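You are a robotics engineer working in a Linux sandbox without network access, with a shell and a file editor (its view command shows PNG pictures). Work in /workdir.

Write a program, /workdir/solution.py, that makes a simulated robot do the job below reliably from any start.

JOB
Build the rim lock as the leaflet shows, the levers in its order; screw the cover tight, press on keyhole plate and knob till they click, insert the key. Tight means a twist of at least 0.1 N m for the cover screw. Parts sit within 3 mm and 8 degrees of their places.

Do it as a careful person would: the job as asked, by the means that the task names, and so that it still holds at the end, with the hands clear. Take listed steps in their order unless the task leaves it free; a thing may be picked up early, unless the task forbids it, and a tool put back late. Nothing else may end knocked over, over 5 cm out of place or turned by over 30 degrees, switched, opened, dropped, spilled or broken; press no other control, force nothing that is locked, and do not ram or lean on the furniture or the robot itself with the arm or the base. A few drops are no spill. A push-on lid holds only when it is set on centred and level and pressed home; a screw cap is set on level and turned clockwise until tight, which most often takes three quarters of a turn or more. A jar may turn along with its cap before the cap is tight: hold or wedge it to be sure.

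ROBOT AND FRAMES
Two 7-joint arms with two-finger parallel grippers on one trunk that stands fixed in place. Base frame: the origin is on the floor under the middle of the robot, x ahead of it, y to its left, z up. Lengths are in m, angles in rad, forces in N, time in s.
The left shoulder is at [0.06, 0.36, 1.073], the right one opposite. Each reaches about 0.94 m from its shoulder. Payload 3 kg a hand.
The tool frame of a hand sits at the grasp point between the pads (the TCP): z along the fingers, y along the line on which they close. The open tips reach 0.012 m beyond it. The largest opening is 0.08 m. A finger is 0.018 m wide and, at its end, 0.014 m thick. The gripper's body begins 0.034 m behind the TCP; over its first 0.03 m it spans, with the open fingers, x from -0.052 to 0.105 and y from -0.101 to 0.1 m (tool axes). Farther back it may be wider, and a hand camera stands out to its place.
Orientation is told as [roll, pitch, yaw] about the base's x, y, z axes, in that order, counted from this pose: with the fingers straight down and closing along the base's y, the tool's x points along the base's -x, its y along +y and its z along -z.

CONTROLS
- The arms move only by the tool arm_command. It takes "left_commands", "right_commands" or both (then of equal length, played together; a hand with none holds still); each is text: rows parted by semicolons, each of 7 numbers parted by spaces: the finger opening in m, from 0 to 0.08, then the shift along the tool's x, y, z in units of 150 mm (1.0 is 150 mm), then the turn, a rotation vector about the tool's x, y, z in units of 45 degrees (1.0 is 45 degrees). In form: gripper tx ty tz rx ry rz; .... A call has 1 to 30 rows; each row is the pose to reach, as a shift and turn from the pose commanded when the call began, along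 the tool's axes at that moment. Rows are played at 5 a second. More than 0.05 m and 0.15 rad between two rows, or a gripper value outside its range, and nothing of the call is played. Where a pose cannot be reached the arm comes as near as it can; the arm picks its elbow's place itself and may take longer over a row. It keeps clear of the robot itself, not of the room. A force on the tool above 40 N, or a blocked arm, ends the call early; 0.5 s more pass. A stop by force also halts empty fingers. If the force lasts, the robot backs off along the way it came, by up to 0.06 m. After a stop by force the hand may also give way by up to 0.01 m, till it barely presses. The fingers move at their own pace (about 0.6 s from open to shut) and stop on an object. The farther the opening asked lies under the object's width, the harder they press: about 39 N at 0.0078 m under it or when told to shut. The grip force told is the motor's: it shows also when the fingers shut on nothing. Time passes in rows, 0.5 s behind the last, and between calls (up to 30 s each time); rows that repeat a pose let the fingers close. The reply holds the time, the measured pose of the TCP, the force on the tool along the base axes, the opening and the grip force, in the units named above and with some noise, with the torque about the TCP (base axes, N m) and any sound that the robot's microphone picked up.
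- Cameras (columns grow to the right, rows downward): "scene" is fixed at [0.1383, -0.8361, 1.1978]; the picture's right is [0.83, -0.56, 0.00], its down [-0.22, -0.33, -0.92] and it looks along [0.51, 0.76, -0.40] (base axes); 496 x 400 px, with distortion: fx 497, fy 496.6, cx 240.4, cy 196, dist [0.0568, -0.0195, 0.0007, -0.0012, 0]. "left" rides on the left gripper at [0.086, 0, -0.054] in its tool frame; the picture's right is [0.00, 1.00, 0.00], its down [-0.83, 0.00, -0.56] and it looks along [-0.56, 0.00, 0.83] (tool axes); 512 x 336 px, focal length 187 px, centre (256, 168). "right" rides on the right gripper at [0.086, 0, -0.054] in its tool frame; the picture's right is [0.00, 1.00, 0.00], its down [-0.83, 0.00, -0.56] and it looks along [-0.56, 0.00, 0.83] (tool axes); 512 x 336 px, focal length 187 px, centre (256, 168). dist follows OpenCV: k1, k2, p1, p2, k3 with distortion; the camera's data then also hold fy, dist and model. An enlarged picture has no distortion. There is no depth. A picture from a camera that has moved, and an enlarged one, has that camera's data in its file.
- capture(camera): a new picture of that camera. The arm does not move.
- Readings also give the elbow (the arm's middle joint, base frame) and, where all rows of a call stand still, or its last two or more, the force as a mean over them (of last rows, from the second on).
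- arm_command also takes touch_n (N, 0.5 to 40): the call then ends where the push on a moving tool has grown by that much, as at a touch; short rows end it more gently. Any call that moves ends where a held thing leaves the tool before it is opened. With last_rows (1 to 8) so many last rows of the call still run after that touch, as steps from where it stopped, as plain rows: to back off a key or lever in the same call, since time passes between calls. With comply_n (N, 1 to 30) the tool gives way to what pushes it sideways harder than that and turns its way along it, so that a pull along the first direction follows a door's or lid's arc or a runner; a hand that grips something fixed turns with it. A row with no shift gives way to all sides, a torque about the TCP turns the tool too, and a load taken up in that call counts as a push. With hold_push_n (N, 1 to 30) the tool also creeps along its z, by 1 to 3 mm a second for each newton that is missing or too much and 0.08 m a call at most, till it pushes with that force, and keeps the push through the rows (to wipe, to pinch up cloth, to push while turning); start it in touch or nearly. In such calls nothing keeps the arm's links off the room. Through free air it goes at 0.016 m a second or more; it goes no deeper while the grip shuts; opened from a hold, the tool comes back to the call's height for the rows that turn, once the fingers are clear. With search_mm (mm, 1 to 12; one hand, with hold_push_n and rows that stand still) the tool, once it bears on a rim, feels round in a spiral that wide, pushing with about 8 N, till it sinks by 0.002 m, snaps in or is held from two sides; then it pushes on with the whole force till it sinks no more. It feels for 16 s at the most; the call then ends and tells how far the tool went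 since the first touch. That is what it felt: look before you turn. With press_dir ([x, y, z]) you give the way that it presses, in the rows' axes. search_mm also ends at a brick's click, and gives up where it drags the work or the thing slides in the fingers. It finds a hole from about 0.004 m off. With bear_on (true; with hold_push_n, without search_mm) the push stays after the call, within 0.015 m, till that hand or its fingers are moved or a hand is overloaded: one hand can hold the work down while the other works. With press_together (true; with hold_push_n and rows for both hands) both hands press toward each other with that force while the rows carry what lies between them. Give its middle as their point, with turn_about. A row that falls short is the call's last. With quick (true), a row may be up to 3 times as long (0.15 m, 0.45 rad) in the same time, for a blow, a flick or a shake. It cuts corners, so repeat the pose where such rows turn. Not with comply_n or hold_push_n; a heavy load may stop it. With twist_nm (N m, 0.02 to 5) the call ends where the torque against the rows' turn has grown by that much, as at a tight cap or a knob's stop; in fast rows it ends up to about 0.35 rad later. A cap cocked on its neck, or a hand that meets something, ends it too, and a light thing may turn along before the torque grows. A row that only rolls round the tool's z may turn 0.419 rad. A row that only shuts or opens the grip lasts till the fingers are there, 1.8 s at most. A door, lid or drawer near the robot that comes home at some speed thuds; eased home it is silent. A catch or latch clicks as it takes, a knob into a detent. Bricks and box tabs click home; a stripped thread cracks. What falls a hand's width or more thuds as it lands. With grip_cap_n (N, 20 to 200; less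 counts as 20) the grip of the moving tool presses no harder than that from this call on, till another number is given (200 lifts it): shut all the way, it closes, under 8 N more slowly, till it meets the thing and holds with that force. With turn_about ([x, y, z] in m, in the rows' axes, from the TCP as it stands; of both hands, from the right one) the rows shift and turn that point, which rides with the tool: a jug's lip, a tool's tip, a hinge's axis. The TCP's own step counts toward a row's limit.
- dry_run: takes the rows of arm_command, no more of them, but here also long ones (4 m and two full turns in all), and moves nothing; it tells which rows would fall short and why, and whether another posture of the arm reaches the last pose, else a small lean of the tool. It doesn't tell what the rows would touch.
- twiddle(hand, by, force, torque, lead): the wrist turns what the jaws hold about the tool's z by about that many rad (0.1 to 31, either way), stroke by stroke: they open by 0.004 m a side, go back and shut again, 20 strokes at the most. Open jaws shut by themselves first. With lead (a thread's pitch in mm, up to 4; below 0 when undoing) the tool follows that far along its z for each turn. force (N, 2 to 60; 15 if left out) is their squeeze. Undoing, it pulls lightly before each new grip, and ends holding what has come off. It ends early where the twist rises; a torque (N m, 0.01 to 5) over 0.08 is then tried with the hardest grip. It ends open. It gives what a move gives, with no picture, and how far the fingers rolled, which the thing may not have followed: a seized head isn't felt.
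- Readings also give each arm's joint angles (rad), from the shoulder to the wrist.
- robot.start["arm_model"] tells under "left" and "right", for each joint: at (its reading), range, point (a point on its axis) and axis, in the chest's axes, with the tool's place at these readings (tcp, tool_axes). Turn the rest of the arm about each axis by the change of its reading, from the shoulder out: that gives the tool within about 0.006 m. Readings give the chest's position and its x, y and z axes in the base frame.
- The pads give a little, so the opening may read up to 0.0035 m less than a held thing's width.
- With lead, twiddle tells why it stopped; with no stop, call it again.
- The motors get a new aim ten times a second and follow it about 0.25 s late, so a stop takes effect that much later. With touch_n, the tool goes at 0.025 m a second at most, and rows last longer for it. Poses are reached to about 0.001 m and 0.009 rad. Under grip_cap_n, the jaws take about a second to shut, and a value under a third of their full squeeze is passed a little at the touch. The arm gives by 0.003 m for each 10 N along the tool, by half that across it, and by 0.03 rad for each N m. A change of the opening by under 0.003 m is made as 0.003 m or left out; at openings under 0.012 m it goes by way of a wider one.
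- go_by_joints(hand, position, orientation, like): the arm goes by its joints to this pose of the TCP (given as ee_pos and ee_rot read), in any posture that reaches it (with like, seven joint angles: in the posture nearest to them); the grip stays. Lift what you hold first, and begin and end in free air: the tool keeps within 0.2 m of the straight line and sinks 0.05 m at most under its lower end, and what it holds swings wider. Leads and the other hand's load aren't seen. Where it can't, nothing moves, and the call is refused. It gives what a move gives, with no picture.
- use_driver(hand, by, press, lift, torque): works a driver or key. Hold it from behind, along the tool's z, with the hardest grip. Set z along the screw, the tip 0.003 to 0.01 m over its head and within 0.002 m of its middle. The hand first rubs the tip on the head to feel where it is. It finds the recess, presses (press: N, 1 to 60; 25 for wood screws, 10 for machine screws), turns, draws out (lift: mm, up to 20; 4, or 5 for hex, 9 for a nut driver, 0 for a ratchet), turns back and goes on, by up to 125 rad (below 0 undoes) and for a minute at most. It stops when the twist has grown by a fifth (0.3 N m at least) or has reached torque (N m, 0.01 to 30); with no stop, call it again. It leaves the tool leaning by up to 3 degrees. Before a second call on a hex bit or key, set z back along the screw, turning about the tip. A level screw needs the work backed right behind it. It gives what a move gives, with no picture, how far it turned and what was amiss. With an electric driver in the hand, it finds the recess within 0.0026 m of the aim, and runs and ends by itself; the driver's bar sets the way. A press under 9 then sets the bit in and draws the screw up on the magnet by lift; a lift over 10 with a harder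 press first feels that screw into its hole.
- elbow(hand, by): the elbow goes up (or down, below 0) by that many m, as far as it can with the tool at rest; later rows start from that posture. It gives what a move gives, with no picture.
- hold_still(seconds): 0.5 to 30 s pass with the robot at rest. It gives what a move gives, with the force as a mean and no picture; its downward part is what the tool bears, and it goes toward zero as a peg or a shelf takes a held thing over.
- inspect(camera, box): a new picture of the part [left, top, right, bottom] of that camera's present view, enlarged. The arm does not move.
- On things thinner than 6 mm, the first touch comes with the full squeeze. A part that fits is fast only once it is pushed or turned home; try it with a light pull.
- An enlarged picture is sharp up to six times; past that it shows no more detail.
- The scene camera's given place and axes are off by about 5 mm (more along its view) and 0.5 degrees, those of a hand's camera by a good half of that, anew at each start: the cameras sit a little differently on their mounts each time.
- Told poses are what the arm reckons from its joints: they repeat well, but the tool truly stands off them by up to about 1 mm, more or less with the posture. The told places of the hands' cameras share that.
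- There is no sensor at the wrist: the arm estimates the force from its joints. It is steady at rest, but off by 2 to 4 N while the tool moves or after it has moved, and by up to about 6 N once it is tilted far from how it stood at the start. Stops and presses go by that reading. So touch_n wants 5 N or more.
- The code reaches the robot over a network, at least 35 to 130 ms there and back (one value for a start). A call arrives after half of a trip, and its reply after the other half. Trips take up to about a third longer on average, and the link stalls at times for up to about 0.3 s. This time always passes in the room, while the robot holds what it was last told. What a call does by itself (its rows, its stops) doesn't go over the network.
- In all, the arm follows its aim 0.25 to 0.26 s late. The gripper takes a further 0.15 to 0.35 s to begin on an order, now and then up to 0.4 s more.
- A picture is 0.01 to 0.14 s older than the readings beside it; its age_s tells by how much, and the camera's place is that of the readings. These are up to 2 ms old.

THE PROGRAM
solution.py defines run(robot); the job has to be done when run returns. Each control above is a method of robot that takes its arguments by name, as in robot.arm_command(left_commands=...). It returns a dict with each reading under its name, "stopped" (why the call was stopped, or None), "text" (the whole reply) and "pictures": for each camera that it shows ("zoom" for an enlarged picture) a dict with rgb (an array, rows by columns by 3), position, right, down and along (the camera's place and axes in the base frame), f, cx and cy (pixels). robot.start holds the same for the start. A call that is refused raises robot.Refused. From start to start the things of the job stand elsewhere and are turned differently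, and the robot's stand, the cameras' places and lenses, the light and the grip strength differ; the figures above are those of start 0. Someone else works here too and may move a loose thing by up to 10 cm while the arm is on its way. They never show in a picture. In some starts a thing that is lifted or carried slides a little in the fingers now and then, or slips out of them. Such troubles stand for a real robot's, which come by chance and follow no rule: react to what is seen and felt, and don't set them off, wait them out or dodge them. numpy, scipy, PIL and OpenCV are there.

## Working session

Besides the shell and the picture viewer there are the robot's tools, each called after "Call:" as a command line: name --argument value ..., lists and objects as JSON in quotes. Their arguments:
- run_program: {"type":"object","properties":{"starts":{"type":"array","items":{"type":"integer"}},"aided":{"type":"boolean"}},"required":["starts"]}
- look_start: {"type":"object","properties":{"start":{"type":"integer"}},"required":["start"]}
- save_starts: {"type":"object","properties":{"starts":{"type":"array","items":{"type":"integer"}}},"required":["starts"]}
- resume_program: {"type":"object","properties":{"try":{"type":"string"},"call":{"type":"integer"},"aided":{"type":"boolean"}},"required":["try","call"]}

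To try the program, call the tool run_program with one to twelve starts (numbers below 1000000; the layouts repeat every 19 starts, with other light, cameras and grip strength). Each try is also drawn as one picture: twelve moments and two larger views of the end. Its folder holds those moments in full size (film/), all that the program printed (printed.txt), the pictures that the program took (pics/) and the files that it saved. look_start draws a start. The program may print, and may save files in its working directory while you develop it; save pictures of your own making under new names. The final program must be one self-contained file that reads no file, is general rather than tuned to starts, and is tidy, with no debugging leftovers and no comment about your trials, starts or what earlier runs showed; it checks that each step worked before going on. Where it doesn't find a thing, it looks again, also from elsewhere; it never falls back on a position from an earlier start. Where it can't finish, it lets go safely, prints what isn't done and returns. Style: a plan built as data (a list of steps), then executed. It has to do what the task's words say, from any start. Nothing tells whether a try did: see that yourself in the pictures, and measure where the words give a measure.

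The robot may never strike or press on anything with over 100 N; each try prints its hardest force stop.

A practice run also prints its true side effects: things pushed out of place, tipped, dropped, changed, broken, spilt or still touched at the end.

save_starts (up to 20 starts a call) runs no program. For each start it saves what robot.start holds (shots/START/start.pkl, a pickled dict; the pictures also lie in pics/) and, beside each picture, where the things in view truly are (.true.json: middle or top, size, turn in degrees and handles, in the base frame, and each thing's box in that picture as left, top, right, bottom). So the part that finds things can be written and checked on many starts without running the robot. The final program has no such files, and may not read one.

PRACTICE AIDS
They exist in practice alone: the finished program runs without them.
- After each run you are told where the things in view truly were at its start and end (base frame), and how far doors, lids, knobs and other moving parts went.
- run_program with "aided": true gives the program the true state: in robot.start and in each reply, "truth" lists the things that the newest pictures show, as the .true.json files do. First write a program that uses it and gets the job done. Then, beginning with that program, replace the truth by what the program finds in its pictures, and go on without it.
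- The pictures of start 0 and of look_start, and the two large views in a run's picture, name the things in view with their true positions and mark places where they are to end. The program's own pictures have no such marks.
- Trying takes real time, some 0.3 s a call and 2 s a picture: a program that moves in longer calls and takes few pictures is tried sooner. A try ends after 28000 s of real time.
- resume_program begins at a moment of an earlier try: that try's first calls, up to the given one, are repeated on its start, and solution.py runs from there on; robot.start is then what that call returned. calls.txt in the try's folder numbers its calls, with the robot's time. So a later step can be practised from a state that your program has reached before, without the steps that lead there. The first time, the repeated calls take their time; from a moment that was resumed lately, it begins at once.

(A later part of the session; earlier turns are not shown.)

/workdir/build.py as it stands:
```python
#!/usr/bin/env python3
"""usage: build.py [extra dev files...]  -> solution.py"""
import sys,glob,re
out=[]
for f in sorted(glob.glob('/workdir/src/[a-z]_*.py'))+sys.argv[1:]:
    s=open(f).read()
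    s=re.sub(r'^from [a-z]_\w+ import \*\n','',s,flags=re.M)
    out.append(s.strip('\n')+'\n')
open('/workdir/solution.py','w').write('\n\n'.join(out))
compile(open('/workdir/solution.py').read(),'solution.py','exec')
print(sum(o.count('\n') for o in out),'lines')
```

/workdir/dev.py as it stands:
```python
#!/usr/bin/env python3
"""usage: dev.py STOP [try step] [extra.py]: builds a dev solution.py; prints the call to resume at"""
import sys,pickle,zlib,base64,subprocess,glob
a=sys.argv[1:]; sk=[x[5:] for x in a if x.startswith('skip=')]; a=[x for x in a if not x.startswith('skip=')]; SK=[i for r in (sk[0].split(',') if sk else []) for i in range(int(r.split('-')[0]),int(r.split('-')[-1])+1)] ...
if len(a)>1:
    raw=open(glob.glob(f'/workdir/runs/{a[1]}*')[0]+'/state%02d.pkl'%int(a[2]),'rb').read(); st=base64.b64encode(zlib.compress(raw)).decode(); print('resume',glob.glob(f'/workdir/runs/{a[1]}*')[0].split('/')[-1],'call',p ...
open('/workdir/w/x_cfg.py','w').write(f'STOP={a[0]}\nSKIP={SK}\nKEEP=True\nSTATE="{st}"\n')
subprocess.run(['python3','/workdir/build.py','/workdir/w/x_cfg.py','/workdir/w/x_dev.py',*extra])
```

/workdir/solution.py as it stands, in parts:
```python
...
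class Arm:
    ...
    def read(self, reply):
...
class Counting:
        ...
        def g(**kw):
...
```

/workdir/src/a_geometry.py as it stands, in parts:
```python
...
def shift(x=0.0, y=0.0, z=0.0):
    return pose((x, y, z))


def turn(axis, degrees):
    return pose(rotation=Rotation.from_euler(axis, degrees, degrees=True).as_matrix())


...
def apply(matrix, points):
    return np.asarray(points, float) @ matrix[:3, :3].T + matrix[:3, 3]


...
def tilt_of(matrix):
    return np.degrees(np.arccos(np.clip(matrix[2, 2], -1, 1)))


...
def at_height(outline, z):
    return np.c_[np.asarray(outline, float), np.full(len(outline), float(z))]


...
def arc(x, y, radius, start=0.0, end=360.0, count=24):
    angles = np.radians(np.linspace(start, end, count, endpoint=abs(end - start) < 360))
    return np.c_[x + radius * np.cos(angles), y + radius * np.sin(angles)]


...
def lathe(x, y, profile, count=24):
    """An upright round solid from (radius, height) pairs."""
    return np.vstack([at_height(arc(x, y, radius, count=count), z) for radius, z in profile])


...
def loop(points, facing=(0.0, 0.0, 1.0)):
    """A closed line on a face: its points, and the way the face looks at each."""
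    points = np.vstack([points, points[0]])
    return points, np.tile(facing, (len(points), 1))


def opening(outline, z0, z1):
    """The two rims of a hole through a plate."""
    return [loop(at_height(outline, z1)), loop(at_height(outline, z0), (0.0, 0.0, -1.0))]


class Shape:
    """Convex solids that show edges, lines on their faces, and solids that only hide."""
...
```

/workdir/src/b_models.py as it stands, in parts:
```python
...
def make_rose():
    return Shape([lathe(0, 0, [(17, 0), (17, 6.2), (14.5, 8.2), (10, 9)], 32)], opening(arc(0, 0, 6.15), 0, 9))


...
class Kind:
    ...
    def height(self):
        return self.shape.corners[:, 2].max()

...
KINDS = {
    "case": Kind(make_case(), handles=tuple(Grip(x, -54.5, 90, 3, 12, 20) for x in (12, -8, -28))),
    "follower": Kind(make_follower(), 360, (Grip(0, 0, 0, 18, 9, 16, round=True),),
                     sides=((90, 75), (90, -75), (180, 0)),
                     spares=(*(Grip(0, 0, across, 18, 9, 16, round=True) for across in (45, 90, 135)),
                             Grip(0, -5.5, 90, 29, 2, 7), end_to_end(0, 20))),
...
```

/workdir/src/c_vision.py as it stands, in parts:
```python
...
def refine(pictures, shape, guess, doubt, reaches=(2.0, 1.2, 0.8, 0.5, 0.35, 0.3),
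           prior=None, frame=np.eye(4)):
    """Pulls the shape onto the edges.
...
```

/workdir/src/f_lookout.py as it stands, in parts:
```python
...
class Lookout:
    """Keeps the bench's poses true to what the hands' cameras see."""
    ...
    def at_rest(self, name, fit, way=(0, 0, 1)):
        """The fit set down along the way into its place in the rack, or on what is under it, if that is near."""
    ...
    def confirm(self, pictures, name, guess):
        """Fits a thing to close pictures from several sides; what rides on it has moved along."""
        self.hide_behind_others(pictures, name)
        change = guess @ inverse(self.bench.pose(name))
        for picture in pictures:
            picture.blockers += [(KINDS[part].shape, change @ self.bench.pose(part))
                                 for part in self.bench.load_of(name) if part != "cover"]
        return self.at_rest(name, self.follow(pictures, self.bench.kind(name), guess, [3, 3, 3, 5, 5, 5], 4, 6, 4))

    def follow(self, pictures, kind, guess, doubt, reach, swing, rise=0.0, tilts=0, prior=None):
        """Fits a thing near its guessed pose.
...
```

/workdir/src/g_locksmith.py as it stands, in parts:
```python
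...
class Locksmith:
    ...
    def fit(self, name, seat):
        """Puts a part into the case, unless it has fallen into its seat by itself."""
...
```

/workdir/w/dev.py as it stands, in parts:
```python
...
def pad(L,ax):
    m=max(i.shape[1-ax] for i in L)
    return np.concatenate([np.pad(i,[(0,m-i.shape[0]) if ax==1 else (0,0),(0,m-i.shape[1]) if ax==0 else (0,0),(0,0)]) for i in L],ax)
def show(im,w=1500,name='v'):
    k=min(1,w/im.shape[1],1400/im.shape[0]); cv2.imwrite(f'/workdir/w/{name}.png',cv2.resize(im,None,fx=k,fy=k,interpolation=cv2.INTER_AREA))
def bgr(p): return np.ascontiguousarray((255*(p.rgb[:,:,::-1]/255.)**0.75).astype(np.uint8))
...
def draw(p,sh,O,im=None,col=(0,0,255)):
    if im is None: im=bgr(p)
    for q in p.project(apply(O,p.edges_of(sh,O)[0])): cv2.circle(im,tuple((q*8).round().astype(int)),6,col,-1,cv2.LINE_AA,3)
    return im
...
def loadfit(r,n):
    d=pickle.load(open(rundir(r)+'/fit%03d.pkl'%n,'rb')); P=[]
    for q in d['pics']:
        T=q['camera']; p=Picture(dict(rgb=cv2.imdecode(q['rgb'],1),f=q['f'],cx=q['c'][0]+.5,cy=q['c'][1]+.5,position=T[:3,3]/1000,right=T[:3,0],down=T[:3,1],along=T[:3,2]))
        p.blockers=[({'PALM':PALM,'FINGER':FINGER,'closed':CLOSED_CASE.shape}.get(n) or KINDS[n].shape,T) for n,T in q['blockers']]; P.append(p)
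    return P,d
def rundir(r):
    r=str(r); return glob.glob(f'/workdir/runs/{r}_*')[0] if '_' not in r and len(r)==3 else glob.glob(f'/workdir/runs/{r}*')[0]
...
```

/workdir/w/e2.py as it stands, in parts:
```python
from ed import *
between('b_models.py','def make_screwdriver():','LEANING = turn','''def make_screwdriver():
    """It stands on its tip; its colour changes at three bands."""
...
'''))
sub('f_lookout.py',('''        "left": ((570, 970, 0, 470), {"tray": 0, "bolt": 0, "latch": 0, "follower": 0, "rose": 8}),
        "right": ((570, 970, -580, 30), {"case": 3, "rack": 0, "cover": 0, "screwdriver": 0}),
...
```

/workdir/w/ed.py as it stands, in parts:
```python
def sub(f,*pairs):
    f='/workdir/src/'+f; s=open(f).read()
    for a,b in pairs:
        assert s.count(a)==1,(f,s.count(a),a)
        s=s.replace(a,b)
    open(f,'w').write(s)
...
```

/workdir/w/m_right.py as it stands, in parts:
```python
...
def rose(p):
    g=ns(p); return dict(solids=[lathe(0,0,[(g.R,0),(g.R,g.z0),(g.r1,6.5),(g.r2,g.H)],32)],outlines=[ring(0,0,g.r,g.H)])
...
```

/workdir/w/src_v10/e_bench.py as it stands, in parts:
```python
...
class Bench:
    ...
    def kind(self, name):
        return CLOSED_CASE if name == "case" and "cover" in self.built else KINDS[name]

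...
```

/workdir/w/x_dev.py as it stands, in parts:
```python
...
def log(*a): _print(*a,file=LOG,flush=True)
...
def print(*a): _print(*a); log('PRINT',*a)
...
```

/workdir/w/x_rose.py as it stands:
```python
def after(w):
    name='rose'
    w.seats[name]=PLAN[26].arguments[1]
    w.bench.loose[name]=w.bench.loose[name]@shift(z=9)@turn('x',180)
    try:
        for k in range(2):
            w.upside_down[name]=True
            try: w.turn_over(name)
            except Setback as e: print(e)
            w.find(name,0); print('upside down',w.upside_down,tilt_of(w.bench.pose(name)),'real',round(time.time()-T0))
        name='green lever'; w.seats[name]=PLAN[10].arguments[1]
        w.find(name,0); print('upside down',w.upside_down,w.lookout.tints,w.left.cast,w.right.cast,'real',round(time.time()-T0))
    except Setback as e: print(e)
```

Call:
run_program --starts '[74,75]' --aided true

```text
start 74: the program crashed; ended at 97 s after 67 calls; force stops 0; side effects: none; picture: runs/046_start74/film.png
truly, at the start (base frame, m): rim lock case middle [0.77, -0.092, 0.758], turned -91.0 degrees; dead bolt middle [0.845, 0.121, 0.75], turned -55.0 degrees; red lever middle [0.678, 0.123, 0.757], turned -78.0 degrees; yellow lever middle [0.714, 0.236, 0.757], turned -78.0 degrees; green lever middle [0.621, 0.111, 0.757], turned -78.0 degrees; blue lever middle [0.657, 0.224, 0.757], turned -78.0 degrees; white lever middle [0.735, 0.134, 0.757], turned -78.0 degrees; bevelled latch middle [0.85, 0.248, 0.749], turned -83.0 degrees; brass follower middle [0.814, 0.337, 0.75], turned -110.0 degrees; latch spring middle [0.863, -0.249, 0.759], turned -90.0 degrees; copper link middle [0.819, -0.275, 0.758], turned -90.0 degrees; snib slide middle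 [0.863, -0.305, 0.758], turned -90.0 degrees; black lock cover middle [0.798, -0.466, 0.746], turned -60.0 degrees; square spindle middle [0.697, -0.239, 0.773], turned -90.0 degrees; brass rose middle [0.604, 0.214, 0.752], turned -78.0 degrees; long door key middle [0.699, -0.311, 0.786], turned -90.0 degrees
truly, at the end (base frame, m): rim lock case middle [0.77, -0.092, 0.758], turned -91.0 degrees; dead bolt middle [0.845, 0.121, 0.75], turned -55.0 degrees; red lever middle [0.678, 0.123, 0.757], turned -78.0 degrees; yellow lever middle [0.714, 0.236, 0.757], turned -78.0 degrees; green lever middle [0.621, 0.111, 0.757], turned -78.0 degrees; blue lever middle [0.657, 0.224, 0.757], turned -78.0 degrees; white lever middle [0.735, 0.134, 0.757], turned -78.0 degrees; bevelled latch middle [0.85, 0.248, 0.749], turned -83.0 degrees; brass follower middle [0.814, 0.337, 0.75], turned -110.0 degrees; latch spring middle [0.863, -0.249, 0.759], turned -90.0 degrees; copper link middle [0.819, -0.275, 0.758], turned -90.0 degrees; snib slide middle [0.863, -0.305, 0.758], turned -90.0 degrees; black lock cover middle [0.798, -0.466, 0.746], turned -60.0 degrees; square spindle middle [0.697, -0.239, 0.773], turned -90.0 degrees; brass rose middle [0.65, 0.022, 0.744], turned 139.0 degrees; long door key middle [0.699, -0.311, 0.786], turned -90.0 degrees
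the rose lay upside down and has been turned over
Traceback (most recent call last):
  File "solution.py", line 2588, in run
    if 'after' in globals(): after(w)
                             ~~~~~^^^
  File "solution.py", line 2602, in after
    w.find(name,0); print('upside down',w.upside_down,tilt_of(w.bench.pose(name)),'real',round(time.time()-T0))
    ~~~~~~^^^^^^^^
  File "solution.py", line 1903, in find
    fits = self.examine(arm, name, self.lookout.spot(pictures, name, area, kind.rests(), self.likely_places(name)))
                                                                                         ~~~~~~~~~~~~~~~~~~^^^^^^
  File "solution.py", line 1928, in likely_places
    return places + ([self.target_of(name)] if name in self.seats else [])
                      ~~~~~~~~~~~~~~^^^^^^
  File "solution.py", line 2116, in target_of
    planned = np.array([apply(self.seats[mate].pose, point) for mate, point in seat.mates])
                              ~~~~~~~~~~^^^^^^
KeyError: 'spindle'

start 75: the program crashed; ended at 103 s after 67 calls; force stops 0; side effects: none; picture: runs/046_start75/film.png
truly, at the start (base frame, m): rim lock case middle [0.796, -0.062, 0.758], turned -93.0 degrees; dead bolt middle [0.84, 0.128, 0.75], turned -75.0 degrees; red lever middle [0.669, 0.156, 0.757], turned -93.0 degrees; yellow lever middle [0.732, 0.257, 0.757], turned -93.0 degrees; green lever middle [0.611, 0.159, 0.757], turned -93.0 degrees; blue lever middle [0.674, 0.26, 0.757], turned -93.0 degrees; white lever middle [0.727, 0.154, 0.757], turned -93.0 degrees; bevelled latch middle [0.938, 0.28, 0.749], turned -110.0 degrees; brass follower middle [0.812, 0.372, 0.75], turned -70.0 degrees; latch spring middle [0.866, -0.249,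 0.759], turned -90.0 degrees; copper link middle [0.822, -0.276, 0.758], turned -90.0 degrees; snib slide middle [0.867, -0.305, 0.758], turned -90.0 degrees; black lock cover middle [0.736, -0.449, 0.746], turned -51.0 degrees; square spindle middle [0.7, -0.24, 0.773], turned -90.0 degrees; brass rose middle [0.62, 0.263, 0.752], turned -93.0 degrees; long door key middle [0.703, -0.312, 0.786], turned -90.0 degrees
truly, at the end (base frame, m): 
the rose lay upside down and has been turned over
Traceback (most recent call last):
  File "solution.py", line 2588, in run
    if 'after' in globals(): after(w)
                             ~~~~~^^^
  File "solution.py", line 2602, in after
    w.find(name,0); print('upside down',w.upside_down,tilt_of(w.bench.pose(name)),'real',round(time.time()-T0))
    ~~~~~~^^^^^^^^
  File "solution.py", line 1903, in find
    fits = self.examine(arm, name, self.lookout.spot(pictures, name, area, kind.rests(), self.likely_places(name)))
                                                                                         ~~~~~~~~~~~~~~~~~~^^^^^^
  File "solution.py", line 1928, in likely_places
    return places + ([self.target_of(name)] if name in self.seats else [])
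                      ~~~~~~~~~~~~~~^^^^^^
  File "solution.py", line 2116, in target_of
    planned = np.array([apply(self.seats[mate].pose, point) for mate, point in seat.mates])
                              ~~~~~~~~~~^^^^^^
KeyError: 'spindle'
```

```bash
cd /workdir; grep "TRUE brass rose" runs/046_start74/log.txt | tail -n 3; sed -i '/PLAN\[26\]/d' w/x_rose.py; python3 dev.py 1 w/x_rose.py
```

```text
    TRUE brass rose [650.  22. 843.] 139.0 180
    TRUE brass rose [650.  22. 754.] 139.0 180
    TRUE brass rose [650.  22. 746.] 139.0 180
2584 lines
```

Call:
run_program --starts '[74,75]' --aided true

```text
start 74: the program ran to its end; ended at 232 s after 133 calls; force stops 0; side effects: none; picture: runs/047_start74/film.png
truly, at the start (base frame, m): rim lock case middle [0.77, -0.092, 0.758], turned -91.0 degrees; dead bolt middle [0.845, 0.121, 0.75], turned -55.0 degrees; red lever middle [0.678, 0.123, 0.757], turned -78.0 degrees; yellow lever middle [0.714, 0.236, 0.757], turned -78.0 degrees; green lever middle [0.621, 0.111, 0.757], turned -78.0 degrees; blue lever middle [0.657, 0.224, 0.757], turned -78.0 degrees; white lever middle [0.735, 0.134, 0.757], turned -78.0 degrees; bevelled latch middle [0.85, 0.248, 0.749], turned -83.0 degrees; brass follower middle [0.814, 0.337, 0.75], turned -110.0 degrees; latch spring middle [0.863, -0.249, 0.759], turned -90.0 degrees; copper link middle [0.819, -0.275, 0.758], turned -90.0 degrees; snib slide middle [0.863, -0.305, 0.758], turned -90.0 degrees; black lock cover middle [0.798, -0.466, 0.746], turned -60.0 degrees; square spindle middle [0.697, -0.239, 0.773], turned -90.0 degrees; brass rose middle [0.604, 0.214, 0.752], turned -78.0 degrees; long door key middle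 [0.699, -0.311, 0.786], turned -90.0 degrees
truly, at the end (base frame, m): rim lock case middle [0.77, -0.092, 0.758], turned -91.0 degrees; dead bolt middle [0.845, 0.121, 0.75], turned -55.0 degrees; red lever middle [0.678, 0.123, 0.757], turned -78.0 degrees; yellow lever middle [0.714, 0.236, 0.757], turned -78.0 degrees; green lever middle [0.621, 0.111, 0.757], turned -78.0 degrees; blue lever middle [0.657, 0.224, 0.757], turned -78.0 degrees; white lever middle [0.735, 0.134, 0.757], turned -78.0 degrees; bevelled latch middle [0.85, 0.248, 0.749], turned -83.0 degrees; brass follower middle [0.814, 0.337, 0.75], turned -110.0 degrees; latch spring middle [0.863, -0.249, 0.759], turned -90.0 degrees; copper link middle [0.819, -0.275, 0.758], turned -90.0 degrees; snib slide middle [0.863, -0.305, 0.758], turned -90.0 degrees; black lock cover middle [0.798, -0.466, 0.746], turned -60.0 degrees; square spindle middle [0.697, -0.239, 0.773], turned -90.0 degrees; brass rose middle [0.65, 0.022, 0.744], turned 10.0 degrees; long door key middle [0.699, -0.311, 0.786], turned -90.0 degrees
the rose lay upside down and has been turned over
upside down {'rose': np.False_} 0.0 real 142
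the right arm was stopped on its way
upside down {'rose': np.False_} 8.537736462515939e-07 real 224
upside down {'rose': np.False_, 'green lever': np.False_} {'green lever': array([0.23, 0.44, 0.33]), 'blue lever': array([0.17, 0.25, 0.59]), 'white lever': array([0.3 , 0.32, 0.38]), 'red lever': array([0.49, 0.24, 0.27]), 'yellow lever': array([0.45, 0.41, 0.14])} [137. 125.  97.] [156. 137. 107.] real 265
end 08:16 267 s

start 75: the program ran to its end; ended at 250 s after 140 calls; force stops 0; side effects: none; picture: runs/047_start75/film.png
truly, at the start (base frame, m): rim lock case middle [0.796, -0.062, 0.758], turned -93.0 degrees; dead bolt middle [0.84, 0.128, 0.75], turned -75.0 degrees; red lever middle [0.669, 0.156, 0.757], turned -93.0 degrees; yellow lever middle [0.732, 0.257, 0.757], turned -93.0 degrees; green lever middle [0.611, 0.159, 0.757], turned -93.0 degrees; blue lever middle [0.674, 0.26, 0.757], turned -93.0 degrees; white lever middle [0.727, 0.154, 0.757], turned -93.0 degrees; bevelled latch middle [0.938, 0.28, 0.749], turned -110.0 degrees; brass follower middle [0.812, 0.372, 0.75], turned -70.0 degrees; latch spring middle [0.866, -0.249, 0.759], turned -90.0 degrees; copper link middle [0.822, -0.276, 0.758], turned -90.0 degrees; snib slide middle [0.867, -0.305, 0.758], turned -90.0 degrees; black lock cover middle [0.736, -0.449, 0.746], turned -51.0 degrees; square spindle middle [0.7, -0.24, 0.773], turned -90.0 degrees; brass rose middle [0.62, 0.263, 0.752], turned -93.0 degrees; long door key middle [0.703, -0.312, 0.786], turned -90.0 degrees
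truly, at the end (base frame, m): rim lock case middle [0.796, -0.062, 0.758], turned -93.0 degrees; dead bolt middle [0.84, 0.128, 0.75], turned -75.0 degrees; red lever middle [0.669, 0.156, 0.757], turned -93.0 degrees; yellow lever middle [0.732, 0.257, 0.757], turned -93.0 degrees; green lever middle [0.611, 0.159, 0.757], turned -93.0 degrees; blue lever middle [0.674, 0.26, 0.757], turned -93.0 degrees; white lever middle [0.727, 0.154, 0.757], turned -93.0 degrees; bevelled latch middle [0.938, 0.28, 0.749], turned -110.0 degrees; brass follower middle [0.812, 0.372, 0.75], turned -70.0 degrees; latch spring middle [0.866, -0.249, 0.759], turned -90.0 degrees; copper link middle [0.822, -0.276, 0.758], turned -90.0 degrees; snib slide middle [0.867, -0.305, 0.758], turned -90.0 degrees; black lock cover middle [0.736, -0.449, 0.746], turned -51.0 degrees; square spindle middle [0.7, -0.24, 0.773], turned -90.0 degrees; brass rose middle [0.618, 0.062, 0.744], turned 155.0 degrees; long door key middle [0.703, -0.312, 0.786], turned -90.0 degrees
the rose lay upside down and has been turned over
upside down {'rose': np.False_} 0.0 real 153
the right arm was stopped on its way
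upside down {'rose': np.False_} 8.537736462515939e-07 real 251
upside down {'rose': np.False_, 'green lever': np.False_} {'green lever': array([0.24, 0.43, 0.33]), 'red lever': array([0.49, 0.24, 0.27]), 'blue lever': array([0.14, 0.24, 0.62]), 'yellow lever': array([0.46, 0.41, 0.12]), 'white lever': array([0.31, 0.32, 0.37])} [156. 155. 133.] [148. 139. 120.] real 289
end 08:16 292 s
```

```bash
cd /workdir/w; grep -n "confirm rose\|check rose\|PRINT\|stopped" ../runs/047_start74/log.txt | cut -c1-250; cat > t_rose.py <<'E'
from off import *
import re
K=KINDS['rose']; OV=shift(z=9)@turn('x',180)
ims=[]
for r in ['047_start74','047_start75','041_start81','041_start69','041_start64']:
    for l in open(rundir(r)+'/log.txt'):
        m=re.match(r'  fit(\d+) (check|confirm) rose.*share (\S+)',l)
        if not m: continue
        P,d=loadfit(r,int(m.group(1))); T=d['pose']
        if tilt_of(T)>90: T=T@OV
        f=[refine(P,K.shape,g,[2,2,2,2,2,.01]) for g in (T,T@OV)]
        print(r,m.group(1),m.group(2),m.group(3),['%.2f %d z%.1f'%(x.share,x.count,apply(x.pose,K.shape.middle)[2]) for x in f])
        if m.group(2)=='confirm' and len(ims)<2 and r.startswith('047'): ims.append(pad([draw(p,K.shape,x.pose) for p in P[:1] for x in f]+[bgr(P[1])],1))
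show(pad(ims,0))
E
python3 t_rose.py
```

```text
32:  fit3 check rose p=[603.72 212.33 756.97] yaw 0.7 tilt 180.0 share 0.55 n 108 d0=[-0.01  0.95  0.04] [ 0.04 -0.   -0.28]
33:  fit4 check rose p=[603.74 212.52 754.26] yaw -10.1 tilt 179.7 share 0.77 n 120 d0=[0.01 0.76 2.74] [ 0.28 -0.1  10.54]
63:PRINT the rose lay upside down and has been turned over
94:  fit29 confirm rose p=[648.93  18.32 742.14] yaw 0.2 tilt 0.4 share 0.78 n 309 d0=[-0.23 -0.13  2.14] [ 0.2  -0.31 -0.  ]
95:PRINT upside down {'rose': np.False_} 0.0 real 142
100:  fit30 check rose p=[648.07  19.09 739.8 ] yaw 0.2 tilt 0.0 share 0.57 n 113 d0=[-0.83  0.79 -0.2 ] [0.02 0.01 0.  ]
101:  fit31 check rose p=[648.38  18.55 742.65] yaw 0.2 tilt 0.6 share 0.76 n 151 d0=[-0.52  0.24  2.65] [-0.56 -0.08  0.  ]
113:PRINT the right arm was stopped on its way
155:  fit56 confirm rose p=[649.12  21.57 742.07] yaw 0.4 tilt 0.5 share 0.78 n 308 d0=[-0.24  0.16  2.07] [ 0.4  -0.32  0.  ]
156:PRINT upside down {'rose': np.False_} 8.537736462515939e-07 real 224
261:PRINT upside down {'rose': np.False_, 'green lever': np.False_} {'green lever': array([0.23, 0.44, 0.33]), 'blue lever': array([0.17, 0.25, 0.59]), 'white lever': array([0.3 , 0.32, 0.38]), 'red lever': array([0.49, 0.24, 0.27]), 'yellow lever': 
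047_start74 3 check 0.55 ['0.95 147 z752.4', '0.60 118 z752.4']
047_start74 4 check 0.77 ['0.51 76 z750.1', '0.75 117 z749.7']
047_start74 29 confirm 0.78 ['0.77 306 z746.7', '0.76 300 z743.9']
047_start74 30 check 0.57 ['0.57 112 z744.0', '0.74 146 z744.4']
047_start74 31 check 0.76 ['0.77 152 z747.2', '0.45 90 z746.4']
047_start74 56 confirm 0.78 ['0.80 317 z746.6', '0.78 309 z743.8']
047_start75 3 check 0.55 ['0.98 151 z752.6', '0.57 112 z752.3']
047_start75 4 check 0.78 ['0.81 124 z752.3', '0.78 121 z750.0']
047_start75 29 confirm 0.57 ['0.56 225 z747.6', '0.57 229 z745.8']
047_start75 30 confirm 0.60 ['0.60 241 z748.8', '0.58 232 z746.1']
047_start75 31 check 0.53 ['0.55 108 z743.6', '0.78 155 z744.2']
047_start75 32 check 0.80 ['0.78 155 z746.9', '0.56 110 z746.0']
047_start75 57 confirm 0.60 ['0.32 125 z746.3', '0.60 238 z745.4']
047_start75 58 confirm 0.71 ['0.68 273 z748.5', '0.64 254 z745.9']
041_start81 326 check 0.97 ['0.97 152 z752.9', '0.57 113 z752.6']
041_start81 356 confirm 0.65 ['0.62 249 z757.9', '0.45 178 z757.7']
041_start81 357 check 0.97 ['0.98 166 z755.7', '0.45 88 z755.1']
041_start81 407 confirm 0.65 ['0.68 213 z753.2', '0.62 247 z752.0']
041_start81 408 check 0.56 ['0.98 130 z751.7', '0.58 99 z751.7']
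041_start81 409 check 0.99 ['0.98 130 z751.5', '0.56 89 z751.1']
041_start69 193 check 0.98 ['0.99 152 z752.0', '0.60 115 z752.0']
041_start69 194 check 0.98 ['0.98 194 z744.9', '0.58 115 z744.7']
041_start64 158 check 0.97 ['0.97 150 z751.9', '0.58 109 z751.8']
041_start64 159 check 0.89 ['0.97 193 z744.9', '0.60 118 z744.4']
```

View /workdir/w/v.png

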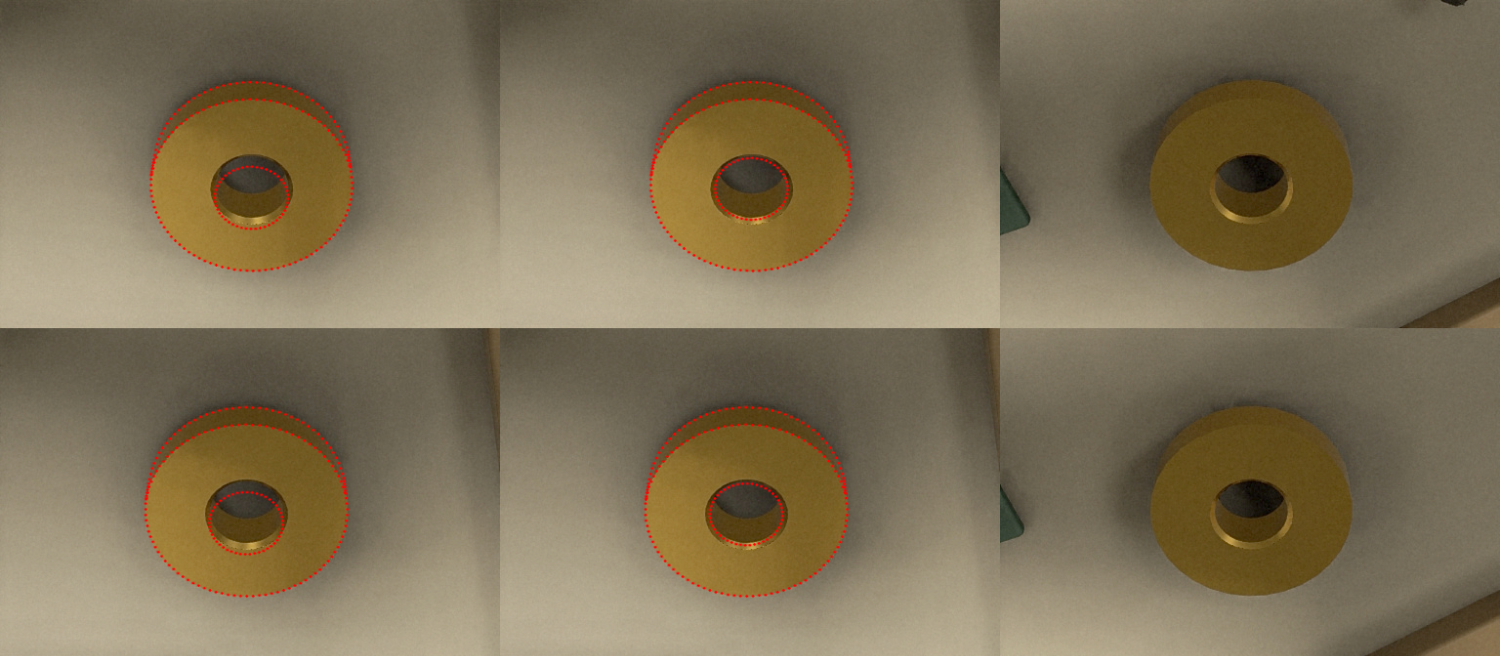

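```bash
cd /workdir/w; python3 - <<'E'
from ed import *
sub('b_models.py',('''    return Shape([lathe(0, 0, [(17, 0), (17, 6.2), (14.5, 8.2), (10, 9)], 32)], opening(arc(0, 0, 6.15), 0, 9))
''','''    """Its hole is chamfered from below."""
    return Shape([lathe(0, 0, [(17, 0), (17, 6.2), (14.5, 8.2), (10, 9)], 32)],
                 [loop(at_height(arc(0, 0, 6.15), 9)), loop(at_height(arc(0, 0, 7), 0), (0.0, 0.0, -1.0))])
'''))
sub('f_lookout.py',('''        return self.at_rest(name, self.follow(pictures, self.bench.kind(name), guess, [3, 3, 3, 5, 5, 5], 4, 6, 4))
''','''        kind = self.bench.kind(name)
        faces = [guess, guess @ shift(z=kind.height()) @ turn("x", 180)] if name == "rose" else [guess]
        fits = [self.follow(pictures, kind, face, [3, 3, 3, 5, 5, 5], 4, 6, 4) for face in faces]
        return self.at_rest(name, max(fits, key=lambda fit: fit.score))
'''))
E
cat > t_rose2.py <<'E'
from off import *
import re
K=KINDS['rose']; OV=shift(z=9)@turn('x',180); lk=Lookout(None,())
for r in ['047_start74','047_start75','041_start81']:
    for l in open(rundir(r)+'/log.txt'):
        m=re.match(r'  fit(\d+) (confirm) rose.*share (\S+)',l)
        if not m: continue
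        P,d=loadfit(r,int(m.group(1))); T=d['guesses'][0]
        if tilt_of(T)>90: T=T@OV
        f=[lk.follow(P,K,g,[3,3,3,5,5,5],4,6,4) for g in (T,T@OV)]
        print(r,m.group(1),m.group(3),['%.2f %.2f z%.1f t%.0f'%(x.share,x.score,apply(x.pose,K.shape.middle)[2],tilt_of(x.pose)) for x in f])
E
time python3 t_rose2.py; grep "TRUE brass rose" ../runs/041_start81/log.txt | tail -n 25 | cut -c20-60 | tr '\n' ';'
```

```text
047_start74 29 0.78 ['0.77 0.72 z746.6 t0', '0.90 0.85 z743.9 t180']
047_start74 56 0.78 ['0.80 0.76 z746.6 t1', '0.91 0.86 z743.8 t180']
047_start75 29 0.57 ['0.62 0.57 z749.1 t1', '0.70 0.66 z746.1 t179']
047_start75 30 0.60 ['0.60 0.56 z748.7 t1', '0.68 0.63 z745.9 t179']
047_start75 57 0.60 ['0.58 0.53 z747.4 t0', '0.59 0.55 z745.8 t179']
047_start75 58 0.71 ['0.72 0.67 z748.4 t1', '0.78 0.74 z745.8 t179']
041_start81 356 0.65 ['0.61 0.56 z757.8 t14', '0.53 0.49 z755.5 t165']
041_start81 407 0.65 ['0.67 0.61 z753.2 t0', '0.56 0.51 z751.8 t179']
 [641. 256. 752.] -97.0 0; [659. 155. 756.] -77.0 15; [663. 145. 752.] -74.0 0; [663. 145. 752.] -68.0 0; [806. -53. 806.] -100.0 1; [807. -53. 801.] -100.0 1; [803. -55. 804.] -100.0 1; [804. -55. 801.] -100.0 0; [804. -55. 773.] -100.0 0;real	0m3.570s
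user	0m3.961s
sys	0m0.080s
```

```bash
cd /workdir; python3 build.py; diff w/solution_v10.py solution.py; awk 'length>120' solution.py; python3 -c "
import ast,re,sys
s=open('solution.py').read(); t=ast.parse(s)
names=[n.name for n in ast.walk(t) if isinstance(n,(ast.FunctionDef,ast.ClassDef))]
print([n for n in names if len(re.findall(r'\b'+n+r'\b',s))<2])
import runpy; g=runpy.run_path('solution.py'); print(len(g['PLAN']))
"; head -n 30 solution.py; cp -r src w/src_v11; cp solution.py w/solution_v11.py
```

```text
2504 lines
425c425,427
<     return Shape([lathe(0, 0, [(17, 0), (17, 6.2), (14.5, 8.2), (10, 9)], 32)], opening(arc(0, 0, 6.15), 0, 9))
---
>     """Its hole is chamfered from below."""
>     return Shape([lathe(0, 0, [(17, 0), (17, 6.2), (14.5, 8.2), (10, 9)], 32)],
>                  [loop(at_height(arc(0, 0, 6.15), 9)), loop(at_height(arc(0, 0, 7), 0), (0.0, 0.0, -1.0))])
557a560,563
>     def slants(self):
>         """Poses in which it leans on something."""
>         return [self.grounded(turn(axis, tilt)) for axis, tilt in product("xy", (-32, -16, 16, 32))]
> 
590a597,598
> LOPSIDED = Shape(lines=[rim for edge in ([(27, 13), (37, 13)], [(54, -12.1), (61, -8.95)], [(54.5, 13), (57, 13)],
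>                                          [(57, 13), (61, 9.8)]) for rim in opening(edge, 0, 3)], spacing=0.5)
623c631,632
<     "rose": Kind(make_rose(), 0, (Grip(0, 0, 0, 34, 0.8, 5, up_to(12), round=True),), shows_yaw=False),
---
>     "rose": Kind(make_rose(), 0, (Grip(0, 0, 0, 34, 0.8, 5, up_to(12), round=True),), sides=((90, 0), (180, 0)),
>                  shows_yaw=False),
650c659,662
<     """One picture with its camera's pose; `blockers` lists the (shape, pose) pairs in the way."""
---
>     """One picture with its camera's pose.
> 
>     `blockers` lists the (shape, pose) pairs in the way; `cast` is the table's colour as this camera shows it.
>     """
661c673
<         self.blockers = []
---
>         self.blockers, self.cast = [], np.ones(3)
892c904
<         self.correction, self.offset, self.clicks = np.eye(4), np.zeros(3), 0
---
>         self.correction, self.cast, self.offset, self.clicks = np.eye(4), np.ones(3), np.zeros(3), 0
1100c1112
<         picture.tool = picture.told @ inverse(MOUNT)
---
>         picture.tool, picture.cast = picture.told @ inverse(MOUNT), self.cast
1414,1415c1426,1429
< def tint_of(colour):
<     return (colour + 1) / (colour + 1).sum()
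---
> def tint_at(picture, points):
>     """The shares of red, green and blue at these points, without the camera's colour cast."""
>     colour = (colour_at(picture, points) + 1) / picture.cast
>     return colour / colour.sum()
1461a1476,1477
>         table = grid((200, 10), (230, 10)) + (np.mean(area[:2]), np.mean(area[2:]), TABLE)
>         arm.cast = picture.cast = colour_at(picture, table) + 1
1487,1488c1503,1504
<             samples = [colour_at(picture, apply(place, PAINTED)) for place in places[:len(LEVERS)]]
<             names, clear = name_paints(samples)
---
>             paints = [apply(place, PAINTED) for place in places[:len(LEVERS)]]
>             names, clear = name_paints([colour_at(picture, paint) for paint in paints])
1491c1507
<                 self.tints.update(zip(names, map(tint_of, samples)))
---
>                 self.tints.update((name, tint_at(picture, paint)) for name, paint in zip(names, paints))
1514c1530
<         tints = np.array([tint_of(colour_at(picture, paint)), *(self.tints[lever] for lever in LEVERS)])
---
>         tints = np.array([tint_at(picture, paint), *(self.tints[lever] for lever in LEVERS)])
1520,1521c1536,1540
<         """Tells a lever's faces apart by its notch and its toe; the rest of its outline is the same."""
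<         upper, lower = (refine(pictures, LEVER.shape, guess, [1, 1, 0.5, 0.5, 0.5, 1], (0.8, 0.5, 0.35, 0.3)).share
---
>         """Whether a lever or the rose has to be turned over; a lever shows that only by its notch and its toe."""
>         if name not in LEVERS:
>             return name == "rose" and tilt_of(place) > 150
>         place = refine(pictures, LEVER.shape, place, 6 * [2]).pose
>         upper, lower = (refine(pictures, LOPSIDED, guess, 6 * [0.01], (0.6,)).share
1523c1542
<         return name in LEVERS and lower > upper + 0.02
---
>         return lower > max(upper + 0.15, 0.7)
1534c1553
<     def spot(self, pictures, name, area, likely=()):
---
>     def spot(self, pictures, name, area, rests, likely=()):
1537c1556
<         It may be in one of the `likely` poses, or anywhere else, also on other things or on its side.
---
>         It may be in one of the `likely` poses, or anywhere else, also on other things, about as in one of the `rests`.
1550c1569
<             for rough in search(picture, kind, area, heights, kind.rests(), count=12 + 5 * len(twins)):
---
>             for rough in search(picture, kind, area, heights, rests, count=12 + 5 * len(twins)):
1597c1616,1619
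<         return self.at_rest(name, self.follow(pictures, self.bench.kind(name), guess, [3, 3, 3, 5, 5, 5], 4, 6, 4))
---
>         kind = self.bench.kind(name)
>         faces = [guess, guess @ shift(z=kind.height()) @ turn("x", 180)] if name == "rose" else [guess]
>         fits = [self.follow(pictures, kind, face, [3, 3, 3, 5, 5, 5], 4, 6, 4) for face in faces]
>         return self.at_rest(name, max(fits, key=lambda fit: fit.score))
1872,1873c1894,1895
<         shape, last = KINDS[name].shape, self.bench.pose(name)
<         middle = apply(last, shape.middle)
---
>         kind, last = KINDS[name], self.bench.pose(name)
>         middle = apply(last, kind.shape.middle)
1876c1898
<         reach = 100 + 20 * count + 0.7 * shape.radius
---
>         reach = 100 + 20 * count + 0.7 * kind.shape.radius
1882c1904
<         for place in self.lookout.spot(pictures, carrier, area)[:1] if carrier else ():
---
>         for place in self.lookout.spot(pictures, carrier, area, [pose()])[:1] if carrier else ():
1886,1887c1908,1920
<         fits = []
<         for place in self.lookout.spot(pictures, name, area, self.likely_places(name))[:3]:
---
>         fits = self.examine(arm, name, self.lookout.spot(pictures, name, area, kind.rests(), self.likely_places(name)))
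>         if kind.grips and not any(fit.share > self.lookout.SPOTTED for fit, _ in fits):
>             fits += self.examine(arm, name, self.lookout.spot(pictures, name, area, kind.slants()))
>         best, pictures = max(fits, key=lambda row: row[0].score, default=(None, None))
>         if best is None or best.share < self.lookout.SEEN:
>             raise Setback(f"the {name} was not found", name)
>         self.bench.put(name, best.pose)
>         self.upside_down[name] = self.lookout.is_upside_down(pictures, name, best.pose)
> 
>     def examine(self, arm, name, places):
>         """Looks closely at the first few places till one is clear; gives each fit with its pictures."""
>         shape, fits = KINDS[name].shape, []
>         for place in places[:3]:
1895,1899c1928
<         best, pictures = max(fits, key=lambda row: row[0].score, default=(None, None))
<         if best is None or best.share < self.lookout.SEEN:
<             raise Setback(f"the {name} was not found", name)
<         self.bench.put(name, best.pose)
<         self.upside_down[name] = self.lookout.is_upside_down(pictures, name, best.pose)
---
>         return fits
1992a2022,2030
>     def other_side(self, name):
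>         """For a thing that is held upside down: its true pose, a grip from its top, and its pose to be laid down in."""
>         place = self.bench.pose(name)
>         if name not in LEVERS:
>             grip = KINDS[name].grips[0]
>             return place @ turn("z", yaw_of(inverse(place) @ self.holder.pose @ DOWN)), grip, pose()
>         grip = next(spare for spare in LEVER.spares if spare.x != self.grasp.grip.x)
>         return place @ OTHER_FACE, replace(grip, tips=-3), shift(z=3.5)
> 
1994c2032
<         """Rights a lever: one hand holds it out on edge, the other takes it from behind and lays it down."""
---
>         """Rights a flat part: one hand holds it out on edge, the other takes it from behind and lays it down."""
1996,1997c2034,2035
<             grasps = Planner(self.bench, name).grasps(arm, self.bench.pose(name), None, LEVER.spares[:2])
<             return next(grasps, None)
---
>             grips = LEVER.spares[:2] if name in LEVERS else None
>             return next(Planner(self.bench, name).grasps(arm, self.bench.pose(name), None, grips), None)
2000c2038,2039
<         giver = min(filter(choose, (self.left, self.right)), key=lambda arm: choose(arm).lean(), default=None)
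---
>         giver = min(filter(choose, (self.left, self.right)), default=None,
>                     key=lambda arm: tilt_of(self.bench.pose(name) @ choose(arm).tool @ DOWN))
2007,2009c2046,2047
<         place, grasp = self.bench.pose(name) @ OTHER_FACE, self.grasp
<         grip = replace(next(spare for spare in LEVER.spares if spare.x != grasp.grip.x), tips=-3)
<         hold = min((grip.tool(flip, 0) for flip in (0, 180)), key=lambda tool: (place @ tool)[0, 0])
---
>         (place, grip, rest), grasp = self.other_side(name), self.grasp
>         hold = min((grip.tool(flip, 0) for flip in (0, 180)), key=lambda tool: (place @ tool)[:3, 0] @ (1, 0, -1))
2013c2051
<         place = Planner(self.bench, name).free_place(shift(z=3.5), (taker, grasp))
---
>         place = Planner(self.bench, name).free_place(rest, (taker, grasp))
[]
30
"""Builds the rim lock: finds the parts by their edges, reads the leaflet and works through PLAN."""

from collections import Counter
from dataclasses import dataclass, field, replace
from functools import lru_cache
from itertools import chain, islice, permutations, product

import cv2
import numpy as np
from scipy.spatial import ConvexHull
from scipy.spatial.transform import Rotation

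# ----------------------------------------------------------------------------
# Poses (4 x 4 matrices; lengths in mm, angles in degrees unless named otherwise)
# ----------------------------------------------------------------------------


def pose(position=(0, 0, 0), rotation=None):
    matrix = np.eye(4)
    matrix[:3, 3] = position
    if rotation is not None:
        matrix[:3, :3] = rotation
    return matrix


def shift(x=0.0, y=0.0, z=0.0):
    return pose((x, y, z))


def turn(axis, degrees):
```

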